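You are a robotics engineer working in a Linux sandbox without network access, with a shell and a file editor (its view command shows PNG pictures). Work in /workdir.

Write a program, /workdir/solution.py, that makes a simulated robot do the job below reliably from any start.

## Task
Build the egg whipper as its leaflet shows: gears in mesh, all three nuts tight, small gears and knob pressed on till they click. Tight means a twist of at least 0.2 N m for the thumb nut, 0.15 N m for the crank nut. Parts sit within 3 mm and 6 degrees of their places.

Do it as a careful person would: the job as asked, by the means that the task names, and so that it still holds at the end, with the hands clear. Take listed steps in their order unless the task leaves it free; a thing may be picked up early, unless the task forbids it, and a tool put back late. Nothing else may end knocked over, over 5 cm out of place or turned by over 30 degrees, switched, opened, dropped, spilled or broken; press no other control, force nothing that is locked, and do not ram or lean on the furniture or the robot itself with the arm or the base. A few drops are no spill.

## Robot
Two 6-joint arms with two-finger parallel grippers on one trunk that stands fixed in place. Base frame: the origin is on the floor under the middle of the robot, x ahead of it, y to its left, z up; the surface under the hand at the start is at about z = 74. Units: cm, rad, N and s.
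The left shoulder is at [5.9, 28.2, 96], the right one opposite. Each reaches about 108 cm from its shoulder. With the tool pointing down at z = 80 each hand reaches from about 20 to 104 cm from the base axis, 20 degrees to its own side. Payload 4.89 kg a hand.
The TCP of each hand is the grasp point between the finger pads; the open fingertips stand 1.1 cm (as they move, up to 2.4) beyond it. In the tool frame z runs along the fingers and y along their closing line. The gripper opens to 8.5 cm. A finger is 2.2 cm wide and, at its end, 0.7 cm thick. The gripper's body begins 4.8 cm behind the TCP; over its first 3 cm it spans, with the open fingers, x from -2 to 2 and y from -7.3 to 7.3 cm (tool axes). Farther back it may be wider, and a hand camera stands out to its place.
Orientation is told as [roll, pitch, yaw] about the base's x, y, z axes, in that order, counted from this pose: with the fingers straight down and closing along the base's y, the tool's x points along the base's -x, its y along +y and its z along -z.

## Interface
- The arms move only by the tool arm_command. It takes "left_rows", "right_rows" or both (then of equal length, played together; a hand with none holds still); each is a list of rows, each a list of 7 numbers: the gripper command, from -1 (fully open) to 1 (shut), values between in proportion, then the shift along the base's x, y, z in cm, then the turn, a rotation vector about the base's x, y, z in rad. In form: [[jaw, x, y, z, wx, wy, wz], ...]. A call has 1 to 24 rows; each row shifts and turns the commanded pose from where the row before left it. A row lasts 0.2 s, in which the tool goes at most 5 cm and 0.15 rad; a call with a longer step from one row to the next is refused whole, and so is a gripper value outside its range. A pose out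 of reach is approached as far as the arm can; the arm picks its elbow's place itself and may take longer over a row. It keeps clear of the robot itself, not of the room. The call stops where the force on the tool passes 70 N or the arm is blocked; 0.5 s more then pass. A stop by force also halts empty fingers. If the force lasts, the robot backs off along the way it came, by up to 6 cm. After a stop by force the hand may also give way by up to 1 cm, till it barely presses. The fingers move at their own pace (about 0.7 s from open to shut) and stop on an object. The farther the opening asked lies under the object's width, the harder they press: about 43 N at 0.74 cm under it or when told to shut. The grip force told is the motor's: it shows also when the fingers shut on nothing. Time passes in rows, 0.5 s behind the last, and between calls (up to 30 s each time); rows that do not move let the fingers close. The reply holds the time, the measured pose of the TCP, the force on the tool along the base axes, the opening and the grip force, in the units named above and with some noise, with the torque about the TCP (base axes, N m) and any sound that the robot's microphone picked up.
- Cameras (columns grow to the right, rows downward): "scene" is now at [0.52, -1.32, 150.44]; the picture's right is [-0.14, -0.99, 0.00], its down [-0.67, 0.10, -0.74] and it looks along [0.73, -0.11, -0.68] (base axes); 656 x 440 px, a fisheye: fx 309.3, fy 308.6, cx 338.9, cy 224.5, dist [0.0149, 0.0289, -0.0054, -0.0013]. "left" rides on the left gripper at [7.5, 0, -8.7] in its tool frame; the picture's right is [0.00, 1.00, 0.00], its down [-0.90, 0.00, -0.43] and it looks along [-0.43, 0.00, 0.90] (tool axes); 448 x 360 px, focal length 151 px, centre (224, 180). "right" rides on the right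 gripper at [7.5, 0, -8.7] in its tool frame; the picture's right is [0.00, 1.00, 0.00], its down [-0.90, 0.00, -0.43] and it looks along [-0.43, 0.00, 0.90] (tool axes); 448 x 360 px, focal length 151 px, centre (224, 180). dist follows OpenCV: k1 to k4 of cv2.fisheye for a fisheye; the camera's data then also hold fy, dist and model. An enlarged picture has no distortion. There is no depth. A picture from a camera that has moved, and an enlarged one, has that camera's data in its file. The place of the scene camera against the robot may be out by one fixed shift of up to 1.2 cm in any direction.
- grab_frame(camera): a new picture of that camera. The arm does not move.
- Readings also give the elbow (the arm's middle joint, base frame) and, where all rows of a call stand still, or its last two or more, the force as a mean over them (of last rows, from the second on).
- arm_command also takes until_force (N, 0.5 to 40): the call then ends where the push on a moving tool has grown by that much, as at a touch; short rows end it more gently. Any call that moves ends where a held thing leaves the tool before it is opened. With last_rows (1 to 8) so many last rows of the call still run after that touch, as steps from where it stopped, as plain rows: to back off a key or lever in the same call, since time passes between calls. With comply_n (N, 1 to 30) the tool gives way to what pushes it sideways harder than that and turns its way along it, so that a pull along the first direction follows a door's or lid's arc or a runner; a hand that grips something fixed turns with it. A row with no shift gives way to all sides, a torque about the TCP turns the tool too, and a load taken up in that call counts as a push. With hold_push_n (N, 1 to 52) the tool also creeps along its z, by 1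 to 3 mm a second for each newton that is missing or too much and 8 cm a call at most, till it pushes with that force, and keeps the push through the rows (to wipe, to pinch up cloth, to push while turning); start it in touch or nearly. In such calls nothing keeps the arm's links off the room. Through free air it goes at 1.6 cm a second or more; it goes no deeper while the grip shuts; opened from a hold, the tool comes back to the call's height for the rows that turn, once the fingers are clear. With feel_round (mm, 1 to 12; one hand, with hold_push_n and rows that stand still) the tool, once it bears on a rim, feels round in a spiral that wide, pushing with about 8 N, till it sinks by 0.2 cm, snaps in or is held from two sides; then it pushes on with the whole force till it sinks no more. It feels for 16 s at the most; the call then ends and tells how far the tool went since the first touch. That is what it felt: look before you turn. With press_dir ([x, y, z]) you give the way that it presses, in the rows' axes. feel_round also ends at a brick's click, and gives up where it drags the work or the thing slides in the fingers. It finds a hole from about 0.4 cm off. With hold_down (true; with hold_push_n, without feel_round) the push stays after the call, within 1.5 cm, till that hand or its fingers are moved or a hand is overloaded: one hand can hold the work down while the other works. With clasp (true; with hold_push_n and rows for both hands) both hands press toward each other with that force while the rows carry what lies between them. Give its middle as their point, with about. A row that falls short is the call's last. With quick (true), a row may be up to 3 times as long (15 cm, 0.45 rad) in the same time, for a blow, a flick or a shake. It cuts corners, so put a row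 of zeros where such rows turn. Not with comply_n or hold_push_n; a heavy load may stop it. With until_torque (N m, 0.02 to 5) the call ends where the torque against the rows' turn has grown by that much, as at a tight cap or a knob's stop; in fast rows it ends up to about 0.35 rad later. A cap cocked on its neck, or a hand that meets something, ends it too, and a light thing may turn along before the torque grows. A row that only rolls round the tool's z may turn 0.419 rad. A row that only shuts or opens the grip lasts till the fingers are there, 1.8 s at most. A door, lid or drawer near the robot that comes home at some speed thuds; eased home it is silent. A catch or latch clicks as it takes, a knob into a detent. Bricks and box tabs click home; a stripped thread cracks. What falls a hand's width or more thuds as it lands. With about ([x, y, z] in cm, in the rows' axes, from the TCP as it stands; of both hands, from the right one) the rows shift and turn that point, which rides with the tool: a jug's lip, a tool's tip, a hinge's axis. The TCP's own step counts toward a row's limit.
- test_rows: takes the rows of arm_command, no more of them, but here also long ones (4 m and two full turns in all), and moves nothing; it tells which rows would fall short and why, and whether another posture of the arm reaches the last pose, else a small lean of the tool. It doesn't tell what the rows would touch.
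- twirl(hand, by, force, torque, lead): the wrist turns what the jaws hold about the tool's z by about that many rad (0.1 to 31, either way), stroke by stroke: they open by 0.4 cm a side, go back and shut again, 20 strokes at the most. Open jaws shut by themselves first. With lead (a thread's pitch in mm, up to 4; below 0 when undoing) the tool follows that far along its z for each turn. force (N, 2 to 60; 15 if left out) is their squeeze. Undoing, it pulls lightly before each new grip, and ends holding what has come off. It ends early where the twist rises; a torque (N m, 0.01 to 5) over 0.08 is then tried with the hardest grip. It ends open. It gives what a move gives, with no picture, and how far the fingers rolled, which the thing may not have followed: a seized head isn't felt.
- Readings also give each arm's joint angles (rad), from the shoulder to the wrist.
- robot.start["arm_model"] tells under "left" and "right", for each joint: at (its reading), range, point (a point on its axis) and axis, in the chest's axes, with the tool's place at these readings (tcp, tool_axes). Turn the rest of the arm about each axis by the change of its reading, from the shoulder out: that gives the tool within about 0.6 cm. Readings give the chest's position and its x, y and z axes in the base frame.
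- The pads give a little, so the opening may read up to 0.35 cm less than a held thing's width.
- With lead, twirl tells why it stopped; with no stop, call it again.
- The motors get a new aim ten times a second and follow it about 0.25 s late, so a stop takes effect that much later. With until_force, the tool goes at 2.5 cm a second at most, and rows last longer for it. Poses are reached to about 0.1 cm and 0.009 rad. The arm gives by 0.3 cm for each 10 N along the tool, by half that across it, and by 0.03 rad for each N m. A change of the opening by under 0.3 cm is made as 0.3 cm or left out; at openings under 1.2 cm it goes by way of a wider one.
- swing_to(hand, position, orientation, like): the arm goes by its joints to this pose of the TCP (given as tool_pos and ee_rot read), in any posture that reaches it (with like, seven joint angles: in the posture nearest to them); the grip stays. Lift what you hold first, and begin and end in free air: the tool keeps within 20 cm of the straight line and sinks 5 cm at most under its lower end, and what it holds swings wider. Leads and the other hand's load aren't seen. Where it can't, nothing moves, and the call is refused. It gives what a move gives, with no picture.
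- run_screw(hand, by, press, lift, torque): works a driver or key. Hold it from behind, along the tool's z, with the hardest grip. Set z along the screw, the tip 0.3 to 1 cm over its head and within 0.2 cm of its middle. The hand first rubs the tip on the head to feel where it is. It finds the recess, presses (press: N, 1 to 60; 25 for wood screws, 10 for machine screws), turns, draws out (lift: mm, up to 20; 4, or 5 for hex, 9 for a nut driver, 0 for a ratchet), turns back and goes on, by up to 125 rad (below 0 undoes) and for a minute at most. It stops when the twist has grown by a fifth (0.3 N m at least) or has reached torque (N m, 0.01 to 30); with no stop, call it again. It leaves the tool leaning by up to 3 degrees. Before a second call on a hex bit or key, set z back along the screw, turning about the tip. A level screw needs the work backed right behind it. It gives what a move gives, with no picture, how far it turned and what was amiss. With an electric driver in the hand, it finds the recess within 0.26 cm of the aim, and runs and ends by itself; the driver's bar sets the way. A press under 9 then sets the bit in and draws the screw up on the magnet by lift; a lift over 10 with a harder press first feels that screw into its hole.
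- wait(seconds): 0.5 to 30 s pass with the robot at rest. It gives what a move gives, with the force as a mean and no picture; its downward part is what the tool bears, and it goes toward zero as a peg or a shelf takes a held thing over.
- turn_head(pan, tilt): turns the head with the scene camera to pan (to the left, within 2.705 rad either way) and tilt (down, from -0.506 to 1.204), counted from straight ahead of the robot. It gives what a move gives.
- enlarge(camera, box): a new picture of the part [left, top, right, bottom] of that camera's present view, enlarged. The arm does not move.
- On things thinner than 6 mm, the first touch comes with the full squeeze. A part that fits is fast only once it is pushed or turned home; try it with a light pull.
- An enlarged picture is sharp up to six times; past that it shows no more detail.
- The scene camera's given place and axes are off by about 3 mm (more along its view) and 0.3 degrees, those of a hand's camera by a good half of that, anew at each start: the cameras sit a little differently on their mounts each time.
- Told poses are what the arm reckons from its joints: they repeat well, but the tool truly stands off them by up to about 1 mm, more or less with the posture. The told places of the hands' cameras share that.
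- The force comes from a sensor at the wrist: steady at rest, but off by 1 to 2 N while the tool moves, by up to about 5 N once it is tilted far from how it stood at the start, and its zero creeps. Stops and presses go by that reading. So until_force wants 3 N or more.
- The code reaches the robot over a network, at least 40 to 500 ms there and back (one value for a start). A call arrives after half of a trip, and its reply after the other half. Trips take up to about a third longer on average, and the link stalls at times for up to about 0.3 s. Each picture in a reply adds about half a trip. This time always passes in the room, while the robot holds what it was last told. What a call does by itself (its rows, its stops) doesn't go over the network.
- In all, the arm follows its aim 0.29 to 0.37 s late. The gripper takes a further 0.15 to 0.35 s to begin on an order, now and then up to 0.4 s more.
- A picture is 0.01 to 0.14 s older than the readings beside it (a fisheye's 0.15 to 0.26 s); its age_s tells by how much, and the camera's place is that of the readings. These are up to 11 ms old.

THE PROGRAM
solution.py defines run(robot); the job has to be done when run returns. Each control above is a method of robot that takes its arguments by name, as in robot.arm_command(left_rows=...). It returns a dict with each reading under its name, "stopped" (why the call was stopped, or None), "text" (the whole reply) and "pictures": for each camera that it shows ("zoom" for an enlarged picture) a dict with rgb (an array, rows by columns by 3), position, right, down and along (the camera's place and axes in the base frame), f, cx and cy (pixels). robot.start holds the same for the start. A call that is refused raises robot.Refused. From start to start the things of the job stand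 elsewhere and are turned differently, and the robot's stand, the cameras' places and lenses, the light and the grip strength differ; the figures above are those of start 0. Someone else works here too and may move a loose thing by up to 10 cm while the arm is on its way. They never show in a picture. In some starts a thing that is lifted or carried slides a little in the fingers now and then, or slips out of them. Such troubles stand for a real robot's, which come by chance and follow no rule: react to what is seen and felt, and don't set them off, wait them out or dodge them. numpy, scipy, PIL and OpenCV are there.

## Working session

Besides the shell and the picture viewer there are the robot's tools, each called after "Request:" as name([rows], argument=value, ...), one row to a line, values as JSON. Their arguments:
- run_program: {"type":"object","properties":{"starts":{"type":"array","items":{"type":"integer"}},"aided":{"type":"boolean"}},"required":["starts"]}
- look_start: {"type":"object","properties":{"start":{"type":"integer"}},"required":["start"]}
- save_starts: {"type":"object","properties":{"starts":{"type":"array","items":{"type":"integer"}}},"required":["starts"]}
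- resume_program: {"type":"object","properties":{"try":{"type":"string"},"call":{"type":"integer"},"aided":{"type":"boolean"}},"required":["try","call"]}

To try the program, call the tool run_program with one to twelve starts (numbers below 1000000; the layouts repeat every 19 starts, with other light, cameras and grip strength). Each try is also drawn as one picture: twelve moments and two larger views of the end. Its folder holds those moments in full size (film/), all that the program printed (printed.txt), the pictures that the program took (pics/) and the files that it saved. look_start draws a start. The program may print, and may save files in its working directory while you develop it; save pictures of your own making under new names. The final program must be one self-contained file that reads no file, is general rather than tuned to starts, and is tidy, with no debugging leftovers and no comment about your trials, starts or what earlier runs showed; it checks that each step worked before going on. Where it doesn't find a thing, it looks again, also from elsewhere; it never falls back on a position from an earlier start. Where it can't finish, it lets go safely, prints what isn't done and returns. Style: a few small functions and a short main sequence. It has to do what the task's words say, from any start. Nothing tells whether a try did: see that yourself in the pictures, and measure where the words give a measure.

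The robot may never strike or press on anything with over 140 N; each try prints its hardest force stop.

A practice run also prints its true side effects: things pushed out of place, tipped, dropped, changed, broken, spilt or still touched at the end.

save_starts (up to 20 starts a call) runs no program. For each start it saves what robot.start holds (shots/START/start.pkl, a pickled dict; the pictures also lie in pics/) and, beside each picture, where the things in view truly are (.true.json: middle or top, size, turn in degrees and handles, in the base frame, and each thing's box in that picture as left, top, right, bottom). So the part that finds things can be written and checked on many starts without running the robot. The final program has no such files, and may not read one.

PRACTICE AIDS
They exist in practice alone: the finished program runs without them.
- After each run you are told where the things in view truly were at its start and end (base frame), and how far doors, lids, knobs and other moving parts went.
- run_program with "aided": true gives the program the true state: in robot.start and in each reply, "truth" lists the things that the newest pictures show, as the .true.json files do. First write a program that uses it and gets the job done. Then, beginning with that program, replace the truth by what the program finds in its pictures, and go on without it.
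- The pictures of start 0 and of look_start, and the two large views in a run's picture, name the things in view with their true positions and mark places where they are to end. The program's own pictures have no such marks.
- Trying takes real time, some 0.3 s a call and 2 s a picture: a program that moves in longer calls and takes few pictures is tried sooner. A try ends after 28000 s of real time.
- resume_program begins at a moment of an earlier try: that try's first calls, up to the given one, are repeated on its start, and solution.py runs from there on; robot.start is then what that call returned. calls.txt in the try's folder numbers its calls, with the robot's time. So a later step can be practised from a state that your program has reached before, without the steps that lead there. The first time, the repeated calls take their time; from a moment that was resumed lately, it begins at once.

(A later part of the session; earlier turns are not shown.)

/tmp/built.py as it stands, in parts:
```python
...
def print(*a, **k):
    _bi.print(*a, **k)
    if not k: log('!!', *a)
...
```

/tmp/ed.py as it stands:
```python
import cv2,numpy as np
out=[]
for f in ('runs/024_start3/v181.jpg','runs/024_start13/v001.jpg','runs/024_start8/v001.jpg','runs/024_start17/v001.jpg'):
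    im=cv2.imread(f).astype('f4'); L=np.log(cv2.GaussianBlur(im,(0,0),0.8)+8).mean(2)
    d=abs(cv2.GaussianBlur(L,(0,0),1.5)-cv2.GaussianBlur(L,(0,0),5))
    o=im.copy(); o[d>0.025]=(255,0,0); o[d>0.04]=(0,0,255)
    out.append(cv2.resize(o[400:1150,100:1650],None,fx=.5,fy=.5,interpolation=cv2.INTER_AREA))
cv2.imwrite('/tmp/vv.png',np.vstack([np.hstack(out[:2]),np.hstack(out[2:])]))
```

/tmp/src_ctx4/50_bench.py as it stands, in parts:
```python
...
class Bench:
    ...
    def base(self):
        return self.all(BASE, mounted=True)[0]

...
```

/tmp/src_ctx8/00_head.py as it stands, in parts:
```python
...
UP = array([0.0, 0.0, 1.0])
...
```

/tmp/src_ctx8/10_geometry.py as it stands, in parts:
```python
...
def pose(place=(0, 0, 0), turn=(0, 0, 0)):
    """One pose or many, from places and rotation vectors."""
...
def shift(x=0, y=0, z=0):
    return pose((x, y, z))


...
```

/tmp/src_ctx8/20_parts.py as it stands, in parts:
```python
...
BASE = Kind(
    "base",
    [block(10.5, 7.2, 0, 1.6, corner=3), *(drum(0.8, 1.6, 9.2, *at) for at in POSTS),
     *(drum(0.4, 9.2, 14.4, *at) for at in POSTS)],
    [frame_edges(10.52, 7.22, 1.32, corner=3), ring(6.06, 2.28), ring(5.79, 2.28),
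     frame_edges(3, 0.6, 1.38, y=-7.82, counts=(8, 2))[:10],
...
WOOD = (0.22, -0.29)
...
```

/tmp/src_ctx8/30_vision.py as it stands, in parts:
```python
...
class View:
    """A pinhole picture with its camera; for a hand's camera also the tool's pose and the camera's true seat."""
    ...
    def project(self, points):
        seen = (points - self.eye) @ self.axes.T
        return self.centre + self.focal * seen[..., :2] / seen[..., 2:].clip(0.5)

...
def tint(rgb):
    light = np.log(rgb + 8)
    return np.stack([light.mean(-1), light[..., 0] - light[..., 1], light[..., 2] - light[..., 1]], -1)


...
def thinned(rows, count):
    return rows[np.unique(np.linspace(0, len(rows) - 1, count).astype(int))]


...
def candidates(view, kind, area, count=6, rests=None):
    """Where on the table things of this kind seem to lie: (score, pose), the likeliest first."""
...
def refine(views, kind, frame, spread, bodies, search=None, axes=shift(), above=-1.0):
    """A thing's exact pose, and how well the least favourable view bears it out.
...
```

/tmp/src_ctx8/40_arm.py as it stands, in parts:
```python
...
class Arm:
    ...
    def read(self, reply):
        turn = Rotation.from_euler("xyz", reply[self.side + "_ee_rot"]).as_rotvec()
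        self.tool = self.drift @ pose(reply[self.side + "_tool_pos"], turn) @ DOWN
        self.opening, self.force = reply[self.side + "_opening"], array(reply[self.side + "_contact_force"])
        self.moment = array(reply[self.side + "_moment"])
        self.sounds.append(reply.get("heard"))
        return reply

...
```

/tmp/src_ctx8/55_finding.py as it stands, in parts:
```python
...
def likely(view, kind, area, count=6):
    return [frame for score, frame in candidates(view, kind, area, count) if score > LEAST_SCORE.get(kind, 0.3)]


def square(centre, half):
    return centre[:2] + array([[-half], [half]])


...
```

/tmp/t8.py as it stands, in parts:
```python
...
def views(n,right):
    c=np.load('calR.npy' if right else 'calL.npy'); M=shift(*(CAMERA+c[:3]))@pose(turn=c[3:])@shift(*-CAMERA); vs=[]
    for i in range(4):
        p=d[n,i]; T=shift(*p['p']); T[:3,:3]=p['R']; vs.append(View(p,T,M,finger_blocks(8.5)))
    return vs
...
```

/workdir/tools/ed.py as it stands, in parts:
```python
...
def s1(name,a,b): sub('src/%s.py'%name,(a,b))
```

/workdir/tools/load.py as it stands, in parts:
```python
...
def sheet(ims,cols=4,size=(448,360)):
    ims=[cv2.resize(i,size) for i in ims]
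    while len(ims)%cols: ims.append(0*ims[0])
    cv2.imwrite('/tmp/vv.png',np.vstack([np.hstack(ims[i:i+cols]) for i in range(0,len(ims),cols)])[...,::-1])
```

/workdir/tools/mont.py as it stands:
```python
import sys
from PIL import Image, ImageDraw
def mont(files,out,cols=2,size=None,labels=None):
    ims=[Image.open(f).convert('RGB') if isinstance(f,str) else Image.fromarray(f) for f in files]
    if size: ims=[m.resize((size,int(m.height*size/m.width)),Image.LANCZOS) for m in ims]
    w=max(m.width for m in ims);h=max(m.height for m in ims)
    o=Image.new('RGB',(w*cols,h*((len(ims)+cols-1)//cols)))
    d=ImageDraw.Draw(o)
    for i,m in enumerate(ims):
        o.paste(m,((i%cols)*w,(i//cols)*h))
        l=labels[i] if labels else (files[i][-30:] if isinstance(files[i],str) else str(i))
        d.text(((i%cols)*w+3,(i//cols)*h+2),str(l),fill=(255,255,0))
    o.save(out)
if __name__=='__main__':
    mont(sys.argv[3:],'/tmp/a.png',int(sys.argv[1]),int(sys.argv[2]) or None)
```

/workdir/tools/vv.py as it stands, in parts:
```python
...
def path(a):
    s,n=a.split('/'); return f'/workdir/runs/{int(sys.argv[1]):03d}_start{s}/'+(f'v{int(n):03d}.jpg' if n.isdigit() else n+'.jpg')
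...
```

View /tmp/vv.png

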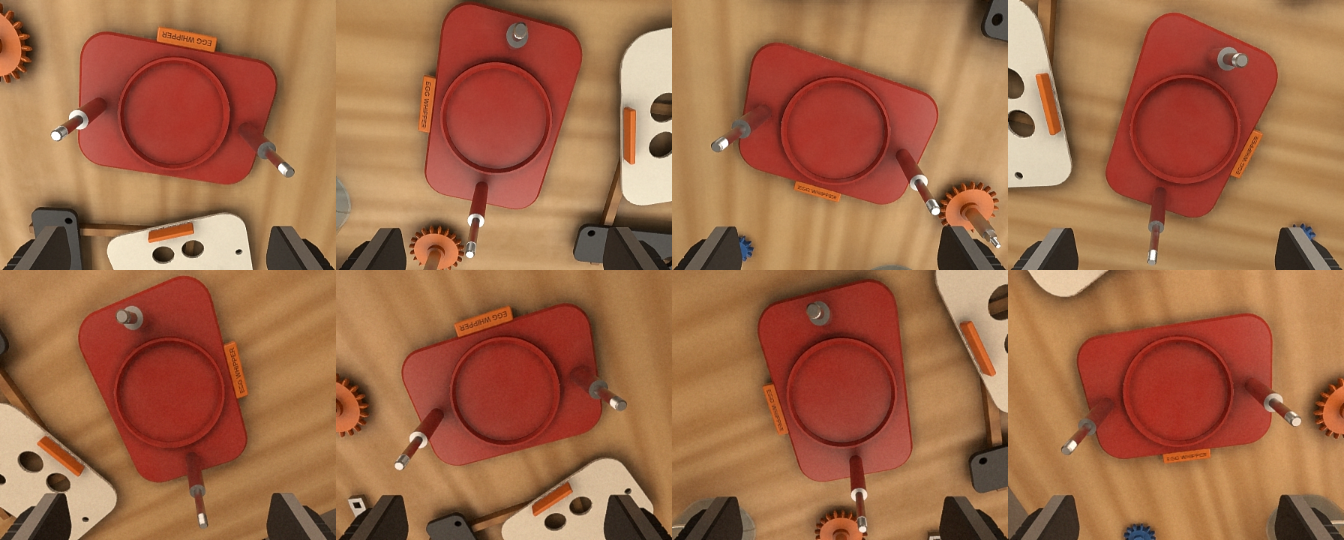

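```bash
cd /workdir; cat runs/025_start50/pics/027_zoom.json | head -c 600; cat >> tools/load.py <<'E'
def picview(path):
    j=json.load(open(path.replace('.png','.json'))); j['rgb']=cv2.imread(path)[...,::-1]
    return j
E
OMP_NUM_THREADS=1 python3 - <<'E'
exec(open('tools/load.py').read())
for n in (14,27,29,32):
    j=picview(f'runs/025_start50/pics/{n:03d}_zoom.png'); 
    if 'f' not in j: print(j.keys())
    v=View(j)
    t=tint(v.rgb); small=cv2.resize(t,None,fx=1/8,fy=1/8,interpolation=cv2.INTER_AREA)
    print(n,'median',np.median(small.reshape(-1,3),0),'wooden share',(norm(small[...,1:]-WOOD,axis=2)<0.13).mean())
    c=candidates(v,BASE,square(array([48.6,-9]),4),3); print([round(float(s),2) for s,_ in c])
    u=v.project(array([[48.6,-9,75.6]]))[0].astype(int); print(v.cache['tint'][u[1],u[0]])
E
```

```text
{"position": [55.24, -12.87, 106.51], "right": [-0.5099, -0.8602, -0.0004], "down": [-0.7781, 0.4611, 0.4266], "along": [-0.3668, 0.2179, -0.9044], "f": 368.0, "cx": 225.2, "cy": 245.7, "age_s": 0.043}14 median [ 4.85   0.259 -0.337] wooden share 0.4638888888888889
[0.78, 0.44, 0.17]
[-0.497  0.737  0.166]
27 median [ 4.732  0.342 -0.438] wooden share 0.07261904761904762
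[]
[-0.116  0.9   -0.029]
29 median [ 4.697  0.333 -0.402] wooden share 0.15119047619047618
[0.81, 0.42, 0.16]
[-0.495  0.707  0.16 ]
32 median [ 4.705  0.336 -0.4  ] wooden share 0.15357142857142858
[0.7, 0.4, 0.21]
[-0.436  0.631  0.102]
```

```bash
cd /workdir; OMP_NUM_THREADS=1 python3 - <<'E'
exec(open('tools/load.py').read())
import re
seen={}
for d in sorted(glob.glob('runs/*_start*'))+sorted(glob.glob('shots/*')):
    s=int(re.findall(r'\d+',d)[-1])
    if s not in seen and glob.glob(d+'/pics/000_left.png'): seen[s]=d
print(len(seen))
R={c:[] for c in ('scene','left','right')}; ims=[]
for s,d in sorted(seen.items()):
    for c in R:
        im=cv2.imread(f'{d}/pics/000_{c}.png')[...,::-1].astype('f4')
        t=cv2.resize(tint(im),None,fx=1/8,fy=1/8,interpolation=cv2.INTER_AREA)
        h,w=t.shape[:2]
        t=t[int(.25*h):int(.75*h),int(.25*w):int(.75*w)].reshape(-1,3)
        k=np.exp(-((t[:,None,1:]-t[None,:,1:])**2).sum(-1)/2/0.04**2).mean(1)
        R[c].append([s,*t[k.argmax()],k.max()])
        if s in (50,13,38,3): ims.append(im.astype('u1'))
for c in R:
    a=array(R[c]); print(c,'mean',a.mean(0),'min',a.min(0),'max',a.max(0))
    far=norm(a[:,2:4]-WOOD,axis=1); print(a[np.argsort(-far)[:5]])
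sheet(ims,3,(328,220))
E
```

```text
50
scene mean [24.9    4.883  0.208 -0.279  0.37 ] min [ 0.     3.657  0.003 -0.383  0.227] max [54.     5.496  0.296 -0.016  0.476]
[[ 2.     5.496  0.003 -0.016  0.456]
 [40.     5.453  0.026 -0.031  0.325]
 [21.     5.456  0.026 -0.043  0.38 ]
 [32.     3.896  0.049 -0.035  0.346]
 [ 0.     4.714  0.086 -0.09   0.273]]
left mean [24.9    5.105  0.212 -0.321  0.364] min [ 0.     4.227  0.018 -0.406  0.18 ] max [54.     5.478  0.299 -0.21   0.469]
[[ 2.     5.464  0.018 -0.21   0.259]
 [26.     5.478  0.026 -0.23   0.253]
 [32.     5.315  0.087 -0.218  0.218]
 [29.     5.024  0.268 -0.406  0.385]
 [ 5.     4.972  0.299 -0.35   0.361]]
right mean [24.9    5.04   0.216 -0.317  0.341] min [ 0.     4.431  0.11  -0.44   0.159] max [54.     5.423  0.327 -0.167  0.474]
[[50.     4.758  0.327 -0.44   0.347]
 [15.     5.423  0.11  -0.167  0.159]
 [32.     5.3    0.112 -0.218  0.23 ]
 [37.     4.431  0.28  -0.384  0.346]
 [ 2.     5.403  0.115 -0.265  0.203]]
```

View /tmp/vv.png

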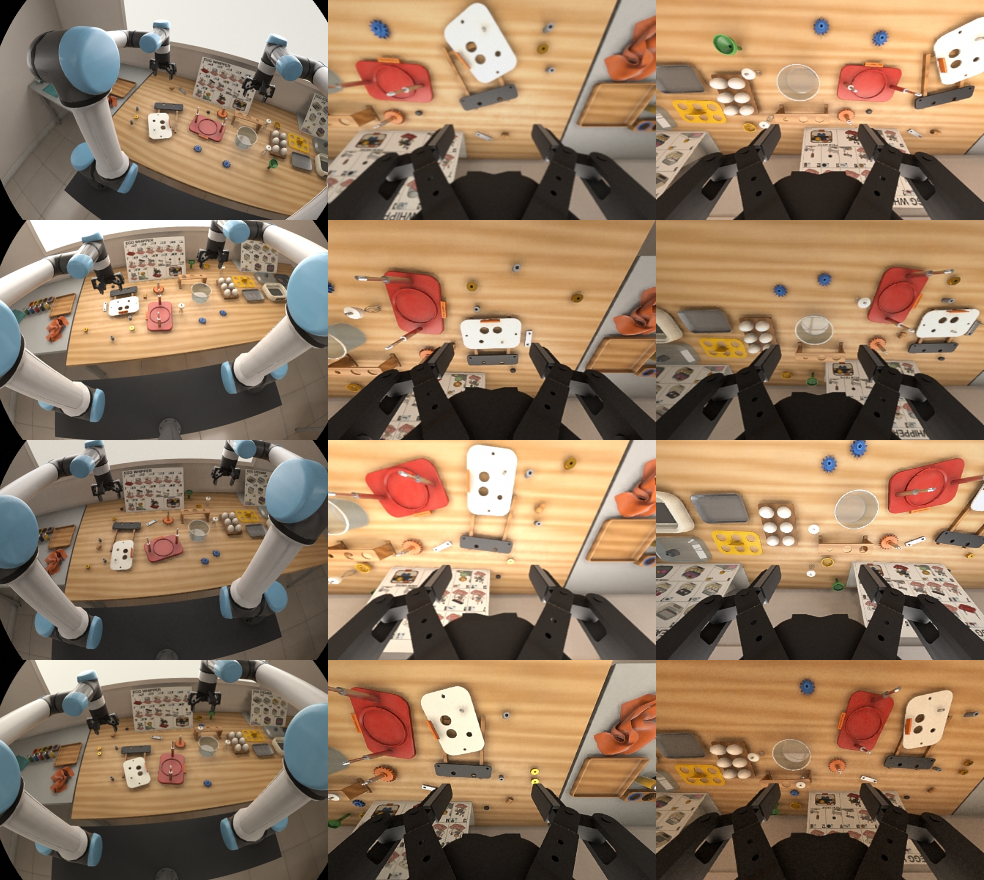

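```bash
cd /workdir; cat tools/ed.py; OMP_NUM_THREADS=1 python3 - <<'E'
exec(open('tools/load.py').read())
import random
fs=glob.glob('runs/02[045]_start*/pics/*zoom.png'); random.seed(1); random.shuffle(fs)
out=[];n=0
for f in fs:
    j=json.load(open(f.replace('.png','.json')))
    if j['f']>500 and j['position'][2]<140: continue
    n+=1
    if n>900: break
    small=cv2.resize(tint(cv2.imread(f)[...,::-1].astype('f4')),None,fx=1/8,fy=1/8,interpolation=cv2.INTER_AREA)
    w=small[norm(small[...,1:]-WOOD,axis=2)<0.13]; old=np.median(w,0) if len(w) else np.zeros(3)
    t=np.r_[np.median(small[...,0]),0.22,-0.31]
    for reach in (0.22,0.13,0.13):
        w=small[norm(small[...,1:]-t[1:],axis=2)<reach]; t=np.median(w,0) if len(w) else t
    out.append((norm((t-old)*[.3,1,1]),f,old,t))
out.sort(key=lambda o:-o[0]); print(len(out),np.percentile([o[0] for o in out],[50,90,97,99]))
ims=[]
for o in out[:40]:
    if 'start50' in o[1]: continue
    print('%.2f'%o[0],*o[1:]); ims.append(cv2.imread(o[1])[...,::-1])
sheet(ims[:12],4,(280,225))
E
```

```text
def sub(p,*pairs):
    p='/workdir/'+p; s=open(p).read()
    for a,b in pairs:
        assert s.count(a)==1,(p,a,s.count(a)); s=s.replace(a,b)
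    open(p,'w').write(s)
def between(p,a,b,new):
    p='/workdir/'+p; s=open(p).read(); i=s.index(a); j=s.index(b,i+1) if b else len(s)
    open(p,'w').write(s[:i]+new+s[j:])
def s1(name,a,b): sub('src/%s.py'%name,(a,b))
900 [0.009 0.181 0.252 0.287]
1.59 runs/024_start3/pics/183_zoom.png [0. 0. 0.] [ 5.288  0.046 -0.085]
1.53 runs/025_start44/pics/409_zoom.png [0. 0. 0.] [ 4.943  0.22  -0.31 ]
0.43 runs/024_start11/pics/303_zoom.png [ 4.975  0.238 -0.354] [ 3.821  0.107 -0.132]
0.40 runs/025_start54/pics/499_zoom.png [ 4.956  0.24  -0.357] [ 3.903  0.114 -0.147]
0.36 runs/025_start54/pics/501_zoom.png [ 4.766  0.226 -0.328] [ 3.717  0.138 -0.169]
0.36 runs/024_start11/pics/115_zoom.png [ 5.012  0.236 -0.345] [ 4.191  0.097 -0.129]
0.35 runs/024_start8/pics/052_zoom.png [ 4.921  0.236 -0.371] [ 4.316  0.09  -0.117]
0.33 runs/025_start52/pics/425_zoom.png [ 4.973  0.246 -0.333] [ 4.181  0.127 -0.129]
0.33 runs/025_start52/pics/429_zoom.png [ 5.051  0.246 -0.33 ] [ 4.246  0.127 -0.138]
0.29 runs/025_start48/pics/052_zoom.png [ 4.91   0.233 -0.369] [ 4.792  0.085 -0.126]
0.28 runs/024_start8/pics/057_zoom.png [ 4.854  0.239 -0.367] [ 4.726  0.092 -0.131]
0.25 runs/025_start38/pics/620_zoom.png [ 4.899  0.238 -0.339] [ 4.771  0.12  -0.12 ]
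0.25 runs/025_start38/pics/724_zoom.png [ 4.901  0.238 -0.338] [ 4.772  0.12  -0.119]
0.25 runs/025_start38/pics/960_zoom.png [ 4.9    0.238 -0.338] [ 4.771  0.12  -0.119]
0.25 runs/025_start38/pics/382_zoom.png [ 4.9    0.238 -0.338] [ 4.772  0.12  -0.119]
0.25 runs/024_start11/pics/010_zoom.png [ 4.647  0.259 -0.346] [ 4.77   0.125 -0.139]
0.25 runs/024_start11/pics/030_zoom.png [ 4.645  0.259 -0.345] [ 4.771  0.126 -0.139]
0.25 runs/020_start3/pics/336_zoom.png [ 4.789  0.241 -0.337] [ 4.813  0.112 -0.126]
0.25 runs/020_start3/pics/529_zoom.png [ 4.788  0.241 -0.337] [ 4.815  0.112 -0.126]
0.25 runs/025_start54/pics/440_zoom.png [ 4.863  0.261 -0.319] [ 4.801  0.125 -0.113]
0.25 runs/025_start54/pics/412_zoom.png [ 4.862  0.261 -0.319] [ 4.801  0.126 -0.113]
```

```bash
cd /workdir; OMP_NUM_THREADS=1 python3 - <<'E'
exec(open('tools/load.py').read())
import random
fs=glob.glob('runs/02[045]_start*/pics/*zoom.png'); random.seed(1); random.shuffle(fs)
out=[];n=0
for f in fs:
    j=json.load(open(f.replace('.png','.json')))
    if j['f']>500 and j['position'][2]<140: continue
    n+=1
    if n>1500: break
    small=cv2.resize(tint(cv2.imread(f)[...,::-1].astype('f4')),None,fx=1/8,fy=1/8,interpolation=cv2.INTER_AREA)
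    w=small[norm(small[...,1:]-WOOD,axis=2)<0.13]; old=np.median(w,0) if len(w) else np.zeros(3)
    some=thinned(small.reshape(-1,3),500)
    alike=norm(some[:,None,1:]-some[:,1:],axis=2)<0.06
    c=some[(alike.sum(1)*np.exp(-norm(some[:,1:]-(0.32,-0.44),axis=1)/0.12)).argmax()]
    t=np.median(small[norm(small[...,1:]-c[1:],axis=2)<0.11],0)
    out.append((norm((t-old)*[.3,1,1]),f,old,t))
out.sort(key=lambda o:-o[0]); print(len(out),np.percentile([o[0] for o in out],[50,90,97,99]))
ims=[]
for o in out[:60]:
    if 'start50' in o[1] or len(ims)>=16: continue
    print('%.2f'%o[0],*o[1:]); ims.append(cv2.imread(o[1])[...,::-1])
print([o[3] for o in out if 'start50' in o[1]][:6])
sheet(ims[:16],4,(240,190))
E
```

```text
1500 [0.015 0.093 0.242 0.277]
1.59 runs/024_start3/pics/183_zoom.png [0. 0. 0.] [ 5.289  0.046 -0.085]
1.48 runs/025_start44/pics/409_zoom.png [0. 0. 0.] [ 4.943  0.024 -0.008]
0.26 runs/024_start15/pics/080_zoom.png [ 4.501  0.214 -0.209] [ 4.784  0.319 -0.433]
0.26 runs/024_start15/pics/085_zoom.png [ 4.535  0.218 -0.215] [ 4.927  0.318 -0.426]
0.25 runs/025_start52/pics/194_zoom.png [ 5.06   0.188 -0.197] [ 5.009  0.321 -0.412]
0.25 runs/025_start52/pics/008_zoom.png [ 4.849  0.213 -0.21 ] [ 4.884  0.33  -0.434]
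0.25 runs/025_start52/pics/092_zoom.png [ 5.056  0.191 -0.198] [ 4.995  0.321 -0.413]
0.25 runs/025_start52/pics/264_zoom.png [ 5.073  0.191 -0.199] [ 5.017  0.32  -0.411]
0.25 runs/025_start52/pics/006_zoom.png [ 5.146  0.19  -0.197] [ 5.093  0.318 -0.408]
0.25 runs/025_start52/pics/133_zoom.png [ 4.85   0.213 -0.211] [ 4.903  0.326 -0.429]
0.25 runs/025_start52/pics/094_zoom.png [ 4.85   0.213 -0.211] [ 4.905  0.325 -0.429]
0.25 runs/025_start52/pics/406_zoom.png [ 5.122  0.192 -0.2  ] [ 5.066  0.319 -0.41 ]
0.25 runs/025_start52/pics/408_zoom.png [ 4.849  0.213 -0.211] [ 4.904  0.325 -0.429]
0.24 runs/024_start15/pics/090_zoom.png [ 4.493  0.222 -0.224] [ 4.845  0.319 -0.421]
0.24 runs/025_start52/pics/197_zoom.png [ 4.846  0.215 -0.212] [ 4.906  0.325 -0.427]
0.24 runs/025_start52/pics/135_zoom.png [ 4.856  0.218 -0.23 ] [ 4.781  0.341 -0.437]
[array([ 4.872,  0.33 , -0.461], dtype=float32), array([ 4.839,  0.331, -0.461], dtype=float32), array([ 4.867,  0.33 , -0.46 ], dtype=float32), array([ 4.904,  0.329, -0.46 ], dtype=float32), array([ 4.844,  0.331, -0.461], dtype=float32), array([ 4.758,  0.331, -0.463], dtype=float32)]
```

View /tmp/vv.png

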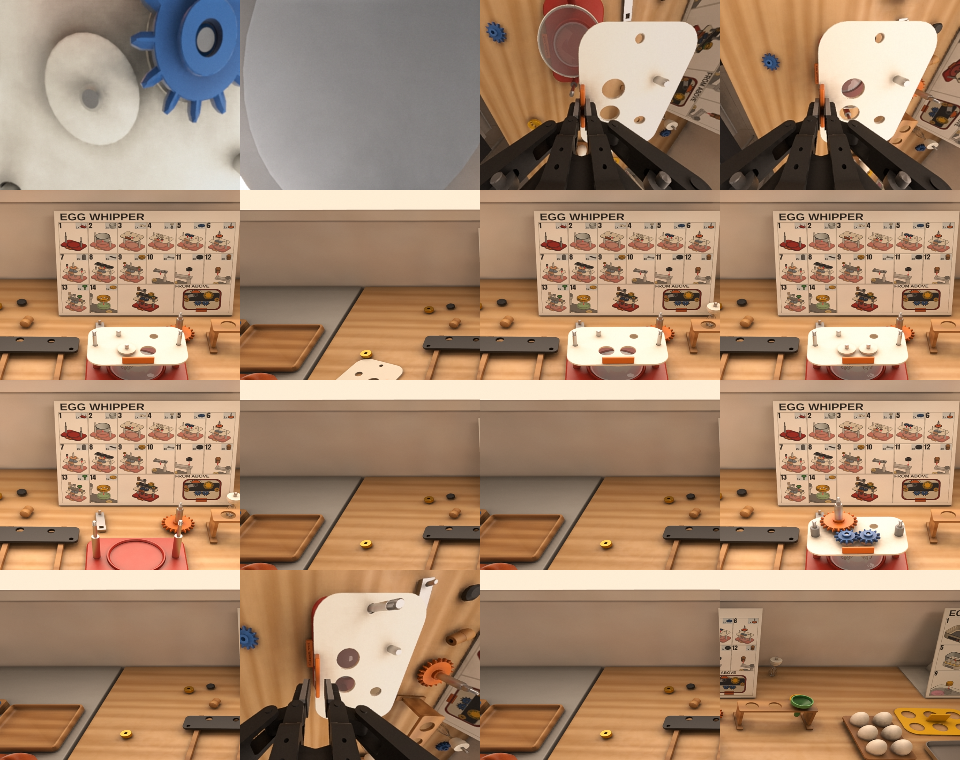

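```bash
cd /workdir; python3 - <<'E'
exec(open('tools/ed.py').read())
s1('30_vision','''    wooden = small[norm(small[..., 1:] - WOOD, axis=2) < 0.13]
    table = np.median(wooden, 0) if len(wooden) else np.r_[np.median(small[..., 0]), WOOD]
''','''    hues = thinned(small.reshape(-1, 3), 500)[:, 1:]
    votes = (norm(hues[:, None] - hues, axis=2) < 0.06).sum(1) * np.exp(-norm(hues - WOOD, axis=1) / 0.12)
    table = np.median(small[norm(small[..., 1:] - hues[votes.argmax()], axis=2) < 0.11], 0)
''')
s1('20_parts','WOOD = (0.22, -0.29)\n','WOOD = (0.32, -0.44)             # the hue of the table in a warm light\n')
s1('55_finding','''    middle, views = base.pose[:3, 3] + 5 * UP, []
''','''    middle, views, arm.mount = base.pose[:3, 3] + 5 * UP, [], shift()
''')
s1('55_finding','''    found = likely(views[0], BASE, square(middle, 4))
    if not found:
        return False
    frame, _ = refine(views, BASE, found[0], (0.5''','''    frame = next((frame for view in views for frame in likely(view, BASE, square(middle, 12))), None)
    if frame is None:
        return False
    frame, _ = refine(views, BASE, frame, (0.5''')
s1('40_arm','self.mount, self.jaw = None, -1.0','self.mount, self.jaw = shift(), -1.0')
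s1('40_arm','shift() if self.mount is None else self.mount,','self.mount,')
E
grep -n "crank nut" runs/025_start44/log.txt | head -3; awk '/-- step 12/,0' runs/025_start44/log.txt | cut -c1-330 | head -75
```

```text
4:stock rack(84,-31) beater(70,-42) beater(88,-46) base(69,-5) deck(55,17) bridge(80,20) large gear(87,-12) small gear(46,-31) small gear(97,-37) funnel(85,-37) bowl(65,-25) leaflet(95,-3) egg tray(73,-52) strainer(105,-46) thumb nut(60,31) thumb nut(42,30) sleeve(61,39) sleeve(80,35) crank nut(90,33) knob(95,26) head [-0.005  0.159]
281:-- step 13 crank nut call 334
282:  v155 fit crank nut n=1 sup=1.00 at [89.894 33.247 74.013] d=[-0.017 -0.012  0.013] tilt=[-0.  0.] dyaw=-0.000
-- step 12 crank call 300
  v143 overview
  v144 fit crank n=1 sup=0.93 at [85.543  1.602 74.009] d=[-0.02  -0.041  0.009] tilt=[0. 0.] dyaw=0.004
  pick left crank [85.543  1.602 74.009] tilt 0
  v145 fit crank n=2 sup=0.88 at [85.551  1.595 74.018] d=[ 0.008 -0.007  0.009] tilt=[0. 0.] dyaw=0.000
  v146 fit crank n=1 sup=0.92 at [85.51   1.599 74.015] d=[-0.    -0.063  0.018] tilt=[-0.001  0.   ] dyaw=0.002
  held open=2.00
  v147 fit bridge n=1 sup=0.95 at [68.725 -5.398 86.419] d=[-0.039 -0.061  0.002] tilt=[0. 0.] dyaw=-0.005
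  v148 fit large gear n=1 sup=1.00 at [72.578 -2.17  83.719] d=[0.049 0.08  0.001] tilt=[0. 0.] dyaw=-0.000
  v149 fit crank n=1 sup=0.79 at [ 70.849 -11.946  95.734] d=[0.005 0.009 0.006] tilt=[0.003 0.003] dyaw=-0.001
  v150 fit crank n=1 sup=0.93 at [ 70.867 -11.889  95.674] d=[0.065 0.018 0.066] tilt=[0.004 0.018] dyaw=0.000
  v151 fit crank n=1 sup=0.87 at [72.557 -2.223 93.819] d=[-0.001 -0.005  0.001] tilt=[-0.003 -0.005] dyaw=0.000
  v152 fit crank n=1 sup=0.80 at [72.551 -2.101 93.881] d=[ 0.003 -0.003  0.004] tilt=[-0.005  0.008] dyaw=-0.000
  v153 fit crank n=1 sup=0.82 at [72.554 -2.217 93.849] d=[ 0.002 -0.001  0.003] tilt=[-0.007  0.001] dyaw=-0.000
  lined [-0.027 -0.049] [-0.381 -6.822 -2.977]
  #331 r1262 arm_c {'until_force': 6.0} z=93.48 F=[-0.5  1.3  0.4] M=[-0.12 -0.03  0.  ] open=2.00 stopped in row 13 (left hand): FORCE 
  left [ 0.007 -0.062 -0.006] True
  v154 fit crank n=1 sup=0.94 at [72.656 -2.257 90.808] d=[-0.116  0.011  0.049] tilt=[-0.144  0.134] dyaw=0.005
   TRUE crank arm W [-5.256  1.23  17.481] yaw 136.0 tilt 12 [89.5, 93.5]
== s12 done: call 334 t=773.1 real=1265
-- step 13 crank nut call 334
  v155 fit crank nut n=1 sup=1.00 at [89.894 33.247 74.013] d=[-0.017 -0.012  0.013] tilt=[-0.  0.] dyaw=-0.000
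  pick left crank nut [89.894 33.247 74.013] tilt 0
  v156 fit crank nut n=2 sup=1.00 at [89.894 33.248 74.03 ] d=[0.    0.    0.017] tilt=[-0.  0.] dyaw=-0.000
  v157 fit crank nut n=1 sup=0.98 at [89.948 33.301 73.997] d=[-0.007  0.074 -0.018] tilt=[-0.005  0.   ] dyaw=0.000
  held open=2.48
  v158 fit bridge n=1 sup=0.94 at [68.746 -5.337 86.421] d=[0.021 0.062 0.002] tilt=[ 0. -0.] dyaw=0.002
  v159 fit large gear n=1 sup=0.96 at [72.588 -2.179 83.722] d=[-0.005 -0.079  0.001] tilt=[0. 0.] dyaw=-0.000
  v160 fit crank nut n=1 sup=0.98 at [75.965 -7.499 95.797] d=[-0.005  0.002 -0.003] tilt=[ 0.    -0.001] dyaw=0.000
  v161 fit crank nut n=1 sup=0.96 at [72.559 -2.182 93.856] d=[-0.005  0.002 -0.003] tilt=[-0.002  0.001] dyaw=0.000
  lined [-0.031 -0.003] [-1.144 -2.097  1.392]
  #351 r1282 arm_c {'until_force': 6.0} z=95.00 F=[0.2 0.4 0.4] M=[-0.06 -0.07  0.02] open=2.48 stopped in row 7 (left hand): FORCE 
  left [-0.055  0.01   0.613] True
  #354 r1412 twirl {'hand': 'left', 'by': 31.0, 'torque': 0.22, 'lead': 1.25} z=94.80 F=[-0.2  0.4 -0.1] M=[-0.03 -0.03  0.  ] open=3.76  [('fingers rolled', 17.977), ('strokes', 7)]
  #355 r1509 twirl {'hand': 'left', 'by': 31.0, 'torque': 0.22, 'lead': 1.25} z=94.65 F=[-0.6  0.3  0.1] M=[-0.03 -0.09  0.  ] open=3.76  [('fingers rolled', 15.708), ('strokes', 6)]
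  #356 r1595 twirl {'hand': 'left', 'by': 31.0, 'torque': 0.22, 'lead': 1.25} z=94.62 F=[-0.6  0.7 -0.5] M=[-0.07 -0.08 -0.01] open=3.76 it turns too hard, or the strokes slip, at about 0.20 N m [('fingers rolled', 8.727), ('strokes', 5)]
!! Trouble: the crank nut does not get tight.
  #357 r1597 wait {'seconds': 0.5} z=92.57 F=[-2.7 -4.  -2.3] M=[ 0.51 -0.17 -0.39] open=0.00  
  #358 r1598 wait {'seconds': 0.5} z=92.57 F=[-2.9 -3.8 -2.1] M=[ 0.47 -0.19 -0.41] open=0.00  
-- step 13 crank nut call 360
  v162 fit crank nut n=1 sup=0.10 at [ 73.314 -12.209  74.032] d=[-0.319  0.228  0.032] tilt=[-0.  0.] dyaw=-0.000
  v163 fit crank nut n=1 sup=0.23 at [ 75.014 -14.174  75.209] d=[ 0.44  -0.074 -0.001] tilt=[-1.    -0.003] dyaw=-0.119
  v164 fit crank nut n=1 sup=0.15 at [ 73.427 -14.488  75.208] d=[ 0.441 -0.193 -0.002] tilt=[ 1.    -0.027] dyaw=-0.149
  v165 fit crank nut n=1 sup=0.00 at [84.83   4.096 75.56 ] d=[0. 0. 0.] tilt=[ 0. -0.] dyaw=-0.000
  v166 overview
  v167 fit crank nut n=1 sup=0.00 at [ 38.956 -42.805  75.21 ] d=[0. 0. 0.] tilt=[ 0.231 -0.973] dyaw=-0.000
  v168 fit crank nut n=1 sup=0.00 at [ 39.326 -44.362  75.21 ] d=[0. 0. 0.] tilt=[-0.231  0.973] dyaw=0.000
  v169 fit crank nut n=1 sup=0.50 at [31.174 45.066 75.21 ] d=[ 0.491  0.022 -0.   ] tilt=[1.    0.029] dyaw=0.037
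  v170 fit crank nut n=1 sup=0.41 at [32.239 45.823 75.215] d=[-0.044  0.791  0.005] tilt=[-1.     0.013] dyaw=-0.005
  v171 fit crank nut n=1 sup=0.00 at [39.137 42.185 75.21 ] d=[0. 0. 0.] tilt=[0.216 0.976] dyaw=-0.000
  v172 fit crank nut n=1 sup=0.00 at [39.483 43.747 75.21 ] d=[0. 0. 0.] tilt=[-0.216 -0.976] dyaw=0.000
  v173 fit crank nut n=1 sup=0.79 at [69.709 60.588 75.214] d=[-0.112  0.787  0.004] tilt=[-0.999 -0.041] dyaw=-0.077
  v174 fit crank nut n=1 sup=0.66 at [68.179 59.982 75.21 ] d=[-0.053  0.369  0.   ] tilt=[0.999 0.038] dyaw=-0.079
  v175 overview
  pick left crank nut [69.709 60.588 75.214] tilt 39
  v176 fit crank nut n=2 sup=0.22 at [69.71  60.531 75.217] d=[ 0.    -0.057  0.002] tilt=[-0.999 -0.04 ] dyaw=-0.001
  v177 fit crank nut n=1 sup=0.28 at [69.844 60.47  75.291] d=[ 0.135 -0.118  0.077] tilt=[-0.998 -0.061] dyaw=0.020
!! Trouble: the crank nut has moved.
  #419 r1671 wait {'seconds': 0.5} z=112.01 F=[-0.3 -0.8 -0.5] M=[ 0.1  -0.06 -0.01] open=3.88  
  #420 r1671 wait {'seconds': 0.5} z=112.01 F=[-0.2 -1.  -0.7] M=[ 0.13 -0.05 -0.02] open=3.88  
-- step 13 crank nut call 420
  v178 fit crank nut n=1 sup=0.74 at [69.728 63.633 75.207] d=[ 0.    -0.453 -0.003] tilt=[-0.998  0.059] dyaw=-0.036
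  v179 fit crank nut n=1 sup=0.67 at [68.211 64.429 75.212] d=[0.083 0.306 0.002] tilt=[ 0.997 -0.078] dyaw=-0.055
  v180 overview
  pick left crank nut [69.728 63.633 75.207] tilt 39
  v181 fit crank nut n=2 sup=0.26 at [69.728 63.668 75.229] d=[0.    0.035 0.022] tilt=[-0.998  0.062] dyaw=-0.002
  v182 fit crank nut n=1 sup=0.25 at [69.702 63.832 75.184] d=[-0.026  0.2   -0.023] tilt=[-0.996  0.091] dyaw=-0.032
!! Trouble: the crank nut has moved.
  #434 r1684 wait {'seconds': 0.5} z=112.01 F=[-0.6 -0.3 -0.6] M=[ 0.03 -0.1  -0.01] open=3.88  
  #435 r1685 wait {'seconds': 0.5} z=112.01 F=[-0.6 -0.7 -0.4] M=[ 0.08 -0.1  -0.01] open=3.88  
-- step 13 crank nut call 435
  v183 fit crank nut n=1 sup=0.77 at [69.693 65.268 75.212] d=[-0.003 -0.062  0.002] tilt=[-0.999  0.036] dyaw=0.027
  v184 fit crank nut n=1 sup=0.78 at [68.201 65.737 75.212] d=[0.101 0.305 0.002] tilt=[ 0.992 -0.13 ] dyaw=-0.067
  v185 overview
  pick left crank nut [69.693 65.268 75.212] tilt 39
```

```bash
cd /workdir; cat runs/0{19,20,24,25}_start*/log.txt | grep twirl | sed -E "s/.*twirl \{'hand': '[a-z]+', 'by': [0-9.]+,? ?([^}]*)\}.*open=[0-9.]+ /\1 /; s/\[\(.fingers.*//" | sort | uniq -c | sort -rn | cut -c1-220; grep -h -A3 "turns too hard" runs/025_start44/full.txt | cut -c1-700 | head -8
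```

```text
     96 'torque': 0.28, 'lead': 1.25  
     48 'torque': 0.28, 'lead': 1.25 the twist at the wrist rose to the torque asked for 
     40 'torque': 0.22, 'lead': 1.25  
     19 'torque': 0.22, 'lead': 1.25 the twist at the wrist rose to the torque asked for 
     18   
      1 'torque': 0.22, 'lead': 1.25 it turns too hard, or the strokes slip, at about 0.20 N m 
      1  the grip shut on nothing 
stopped: it turns too hard, or the strokes slip, at about 0.20 N m
#357 wait time: 982.0
left_tool_pos: [72.48, -2.32, 94.63]
left_ee_rot: [-0.005, 0.017, -2.742]
```

```bash
cd /workdir; awk '/-- step 13/,/-- step 15/' runs/025_start39/log.txt | cut -c1-230 | grep -v "fit" | head -40; grep -h "TRUE crank arm" runs/02[45]_start*/log.txt | wc -l
```

```text
-- step 13 crank nut call 349
  pick right crank nut [85.235 -0.292 74.024] tilt 0
!! Trouble: the crank nut has moved.
  #356 r1209 wait {'seconds': 0.5} z=79.81 F=[-0.5  1.   0.3] M=[-0.13 -0.07  0.01] open=3.87  
  #357 r1210 wait {'seconds': 0.5} z=79.81 F=[-0.4  0.8  0.2] M=[-0.1  -0.05  0.02] open=3.87  
-- step 13 crank nut call 357
  pick left crank nut [83.384 -5.743 74.028] tilt 0
  held open=2.44
  lined [-0.007  0.029] [-0.317 -4.871 -4.729]
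  #378 r1231 arm_c {'until_force': 6.0} z=95.13 F=[-0.2  0.4  0.6] M=[-0.08 -0.01  0.02] open=2.44 stopped in row 8 (left hand): FORCE 
  left [-0.002 -0.007  0.626] True
  #381 r1364 twirl {'hand': 'left', 'by': 31.0, 'torque': 0.22, 'lead': 1.25} z=95.00 F=[-0.4  0.3 -0.5] M=[-0.05 -0.05  0.01] open=3.63  [('fingers rolled', 18.151), ('strokes', 7)]
  #382 r1455 twirl {'hand': 'left', 'by': 31.0, 'torque': 0.22, 'lead': 1.25} z=95.02 F=[-0.5  0.1 -0.8] M=[-0.02 -0.09 -0.02] open=3.67  [('fingers rolled', 15.708), ('strokes', 6)]
  #383 r1549 twirl {'hand': 'left', 'by': 31.0, 'torque': 0.22, 'lead': 1.25} z=94.96 F=[-0.2  0.3 -0.3] M=[-0.03 -0.01  0.03] open=3.72 the twist at the wrist rose to the torque asked for [('fingers rolled', 10.21), ('strokes', 6
  #386 r1594 twirl {'hand': 'left', 'by': 6.381969807022352} z=95.71 F=[-0.7  0.1  0.1] M=[-0.01 -0.05  0.  ] open=0.00 the grip shut on nothing [('fingers rolled', 5.411), ('strokes', 3)]
== s13 done: call 389 t=1061.2 real=1597
-- step 14 knob call 389
  v162 overview
  pick left knob [61.966 40.017 75.15 ] tilt 39
  held open=2.55
  #413 r1624 arm_c {'until_force': 5.0} z=76.94 F=[ 1.  -1.2  2. ] M=[ 0.1   0.03 -0.13] open=2.49 stopped in row 10 (left hand): FORCE 
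  set down at [44.559 39.526 74.   ] axis [0. 0. 1.]
  pick left knob [44.474 39.47  74.024] tilt 0
  held open=2.49
  lined [0.017 0.026] [3.979 1.983 2.087]
  #437 r1649 arm_c {'until_force': 6.0} z=94.30 F=[-0.9  0.4 -0.2] M=[-0.04 -0.13 -0.01] open=2.44 stopped in row 10 (left hand): FORCE 
  left [ 0.104 -0.044  0.013] True
  #438 r1659 arm_c {'until_force': 30} z=93.95 F=[ 5.9 -4.5 26.3] M=[ 0.1   0.05 -0.03] open=2.44  [('heard', 'snap')]
== s14 done: call 441 t=1122.6 real=1666
-- step 15 funnel call 441
15
```

```bash
cd /workdir; for d in runs/0{20,24,25}_start*; do echo -n "$d: "; awk '/-- step 13/,/== s13/' $d/log.txt | grep -E "twirl|until_force': 6" | sed -E 's/.*z=([0-9.]+) .*open=([0-9.]+).*/\1(\2)/' | tr '\n' ' '; echo; done; for d in runs/025_start{39,40,42,44}; do echo -n "$d: "; awk '/-- step 10/,/== s11/' $d/log.txt | grep -E "twirl|until_force': 6" | sed -E 's/.*z=([0-9.]+) .*open=([0-9.]+).*/\1(\2)/' | tr '\n' ' '; echo; done; grep -A12 "^#386" runs/025_start39/full.txt | cut -c1-300
```

```text
runs/020_start2: 95.10(2.44) 94.90(3.72) 94.78(3.64) 94.76(3.72) 94.75(3.64) 
runs/020_start3: 94.98(2.48) 94.74(3.76) 94.83(3.72) 94.81(3.72) 94.81(3.63) 
runs/020_start5: 95.07(2.48) 94.91(3.72) 94.82(3.72) 94.81(3.72) 94.83(3.64) 
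runs/020_start6: 95.03(2.50) 94.89(3.74) 94.82(3.71) 94.80(3.71) 94.77(3.71) 
runs/024_start11: 94.97(2.40) 94.68(3.65) 94.53(3.65) 94.56(3.73) 94.68(3.60) 
runs/024_start13: 95.03(2.45) 94.92(3.75) 94.85(3.67) 94.83(3.73) 94.93(3.73) 
runs/024_start14: 
runs/024_start15: 95.05(2.43) 94.73(3.72) 94.59(3.65) 94.57(3.72) 94.62(3.72) 
runs/024_start17: 95.00(2.48) 94.77(3.81) 94.84(3.71) 94.95(3.71) 94.98(3.71) 
runs/024_start18: 94.99(2.48) 94.74(3.75) 94.74(3.68) 94.63(3.73) 94.64(3.75) 
runs/024_start3: 95.03(2.48) 94.86(3.76) 94.83(3.76) 94.79(3.72) 94.83(3.63) 
runs/024_start8: 95.06(2.41) 94.80(3.64) 94.61(3.64) 94.52(3.72) 94.55(3.72) 
runs/025_start38: 
runs/025_start39: 95.13(2.44) 95.00(3.63) 95.02(3.67) 94.96(3.72) 95.71(0.00) 
runs/025_start40: 95.05(2.48) 94.88(3.76) 94.62(3.76) 94.62(3.76) 94.68(3.76) 
runs/025_start42: 95.06(2.39) 94.84(3.63) 94.79(3.63) 94.83(3.72) 94.92(3.72) 
runs/025_start43: 
runs/025_start44: 95.00(2.48) 94.80(3.76) 94.65(3.76) 94.62(3.76) 
runs/025_start45: 
runs/025_start47: 94.98(2.47) 94.81(3.77) 94.77(3.77) 94.82(3.72) 94.84(3.72) 
runs/025_start48: 
runs/025_start50: 
runs/025_start52: 95.07(2.48) 94.79(3.76) 94.54(3.72) 94.69(3.69) 94.68(3.80) 
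runs/025_start54: 95.00(2.48) 94.91(3.81) 94.74(3.74) 94.60(3.74) 94.69(3.74) 
runs/025_start39: 90.80(2.79) 90.38(4.25) 90.07(4.11) 90.07(4.11) 90.81(2.75) 90.40(4.11) 90.21(4.11) 90.13(4.11) 
runs/025_start40: 90.72(2.69) 90.35(4.12) 90.06(4.12) 89.93(4.12) 90.86(2.73) 90.55(4.12) 90.18(4.12) 90.19(4.16) 
runs/025_start42: 90.84(2.75) 90.47(4.12) 90.25(4.12) 90.23(4.12) 90.83(2.79) 90.57(4.20) 90.35(4.20) 90.33(4.24) 
runs/025_start44: 90.71(2.72) 90.51(4.16) 90.26(4.16) 90.18(4.16) 90.77(2.76) 90.47(4.20) 90.19(4.20) 90.14(4.24) 
#386 twirl time: 1058.5
left_tool_pos: [48.09, -4.39, 95.71]
left_ee_rot: [-0.001, 0.028, -0.075]
left_contact_force: [-0.7, 0.1, 0.1]
left_mean force: [-0.78, 0.17, 1.08]
left_moment: [-0.01, -0.05, 0.0]
left_opening: 0.0
left_gripper_force: 24.2
left_joint angles: [0.613, 0.375, 0.0, 1.599, 1.951, 1.555, 0.538]
left_elbow: [18.4, 32.52, 135.51]
right_tool_pos: [37.82, -52.84, 112.11]
right_ee_rot: [-0.005, -0.009, -0.004]
right_contact_force: [-0.4, 1.3, 0.0]
```

```bash
cd /workdir; cat tools/slips.py | head -30; python3 tools/slips.py 25 2>&1 | cut -c1-200 | head -40; for s in 38 39 40 42 43 45 47 48 52 54; do echo "== $s: $(grep -E '^!!|^-- step' runs/025_start$s/log.txt | sed -E 's/-- step ([0-9]+).*/\1/; s/!! Trouble: the //' | tr '\n' ' ' | cut -c1-900)"; done
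```

```text
import re,glob,sys
for f in sorted(sum((glob.glob(f'/workdir/runs/{int(r):03d}_*/full.txt') for r in sys.argv[1:]),[])):
    calls=re.split(r'^#(?=\d+ )',open(f).read(),flags=re.M)[1:]; log=open(f.replace('full','log')).read()
    ev=[int(m) for m in re.findall(r'#(\d+) .*left the tool',log)]
    print(f.split('/')[-2],'picks',log.count('  pick '),'not-in-fingers',len(re.findall('not in the fingers|has left the fingers',log)),'slips',ev)
    for e in ev:
        i=[k for k,c in enumerate(calls) if c.startswith('%d '%e)][0]; side='left' if '(left hand)' in calls[i] else 'right'
        out=[]
        for c in calls[max(0,i-7):i+1]:
            m=re.search(r'time: ([\d.]+)',c)
            if m: out.append('t%s z%.0f o%s'%(m[1],eval(re.search(side+r'_tool_pos: (.*)',c)[1])[2],re.search(side+r'_opening: (.*)',c)[1]))
        print('    ',re.findall(r'pick \w+ ([a-z ]+)',log[:log.index('#%d '%e)])[-1],' | '.join(out))
025_start38 picks 15 not-in-fingers 0 slips [351]
     crank nut  t832.8 z79 o3.87 | t834.9 z77 o3.87 | t836.6 z77 o2.41 | t838.7 z80 o2.41 | t841.2 z87 o0.0
025_start39 picks 21 not-in-fingers 0 slips [128]
     small gear  t194.8 z80 o3.08 | t196.0 z79 o3.08 | t197.5 z78 o3.08 | t199.1 z78 o1.8 | t201.0 z81 o1.8 | t203.6 z93 o0.0
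025_start40 picks 19 not-in-fingers 0 slips []
025_start42 picks 19 not-in-fingers 0 slips [341]
     crank nut  t791.5 z80 o3.89 | t792.6 z79 o3.89 | t794.6 z77 o3.89 | t795.9 z77 o2.48 | t797.8 z80 o2.48 | t799.4 z89 o0.0
025_start43 picks 12 not-in-fingers 0 slips [105, 148]
     beater  t191.6 z87 o4.99 | t193.2 z86 o4.99 | t195.6 z83 o4.99 | t197.8 z83 o3.56 | t200.3 z86 o3.56 | t204.2 z99 o1.04
     small gear  t256.4 z80 o3.12 | t258.1 z79 o3.12 | t259.9 z78 o3.12 | t261.6 z78 o1.72 | t264.1 z81 o1.72 | t266.0 z92 o0.0
025_start44 picks 19 not-in-fingers 0 slips []
025_start45 picks 9 not-in-fingers 0 slips [83, 148]
     beater  t141.0 z86 o4.99 | t142.1 z86 o4.99 | t144.3 z83 o4.99 | t146.2 z83 o3.47 | t148.2 z86 o3.47 | t150.8 z99 o0.0
     beater  t212.9 z87 o4.95 | t214.1 z86 o4.95 | t216.2 z83 o4.95 | t218.2 z83 o3.51 | t220.1 z86 o3.51 | t222.2 z97 o0.0
025_start47 picks 19 not-in-fingers 0 slips []
025_start48 picks 8 not-in-fingers 1 slips []
025_start50 picks 0 not-in-fingers 0 slips []
025_start52 picks 23 not-in-fingers 0 slips [214]
     small gear  t325.5 z80 o3.08 | t326.8 z79 o3.08 | t328.3 z78 o3.08 | t329.7 z78 o1.72 | t331.8 z81 o1.72 | t333.6 z94 o0.0
025_start54 picks 19 not-in-fingers 0 slips []
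== 38: 0 1 2 3 4 5 6 7 8 9 10 11 12 13 left arm stopped: stopped in row 7 (left hand): the held thing left the tool; the commanded pose is now the measured one. 13 crank nut cannot be found. 13 crank nut cannot be found. 13 crank nut cannot be found. 13 crank nut cannot be found. 13 crank nut has moved. !! Not mounted: crank nut, knob, funnel, strainer. 
== 39: 0 1 2 3 4 right arm stopped: stopped in row 8 (right hand): the held thing left the tool; the commanded pose is now the measured one. 4 5 6 7 8 9 10 11 12 13 crank nut has moved. 13 14 15 16 strainer does not go in. 16 !! The egg whipper is built. 
== 40: 0 1 2 3 4 5 6 7 8 9 10 11 12 13 14 15 16 !! The egg whipper is built. 
== 42: 0 1 2 3 4 5 6 7 8 9 10 11 12 13 left arm stopped: stopped in row 4 (left hand): the held thing left the tool; the commanded pose is now the measured one. 13 14 15 16 !! The egg whipper is built. 
== 43: 0 1 2 3 right arm stopped: stopped in row 12 (right hand): the held thing left the tool; the commanded pose is now the measured one. 3 4 right arm stopped: stopped in row 4 (right hand): the held thing left the tool; the commanded pose is now the measured one. 4 small gear has moved. 4 small gear has moved. 4 small gear has moved. 4 small gear has moved. 4 right arm finds no clear way. !! Not mounted: small gear, small gear, large gear, sleeve, sleeve, bridge, thumb nut, thumb nut, crank, crank nut, knob, funnel, strainer. 
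== 45: 0 1 2 right arm stopped: stopped in row 7 (right hand): the held thing left the tool; the commanded pose is now the measured one. 2 beater has moved. 2 beater cannot be gripped where it lies. 2 right arm stopped: stopped in row 4 (right hand): the held thing left the tool; the commanded pose is now the measured one. 2 3 beater cannot be gripped where it lies. 3 beater has moved. 3 beater has moved. 3 beater cannot be gripped where it lies. 3 beater has moved. 3 beater cannot be gripped where it lies. !! Not mounted: beater, small gear, small gear, large gear, sleeve, sleeve, bridge, thumb nut, thumb nut, crank, crank nut, knob, funnel, strainer. 
== 47: 0 1 2 3 4 5 6 7 8 9 10 11 12 13 14 15 16 !! The egg whipper is built. 
== 48: 0 1 2 3 4 5 6 large gear is not in the fingers. 6 large gear cannot be found. 6 large gear cannot be found. 6 large gear cannot be found. 6 large gear cannot be found. 6 large gear cannot be found. !! Not mounted: large gear, sleeve, sleeve, bridge, thumb nut, thumb nut, crank, crank nut, knob, funnel, strainer. 
== 52: 0 1 2 3 beater has moved. 3 beater has moved. 3 beater has moved. 3 4 right arm stopped: stopped in row 4 (right hand): the held thing left the tool; the commanded pose is now the measured one. 4 5 6 7 8 9 10 11 12 13 14 15 16 !! The egg whipper is built. 
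== 54: 0 1 2 3 4 5 6 7 8 9 10 11 12 13 14 15 16 !! The egg whipper is built. 
```

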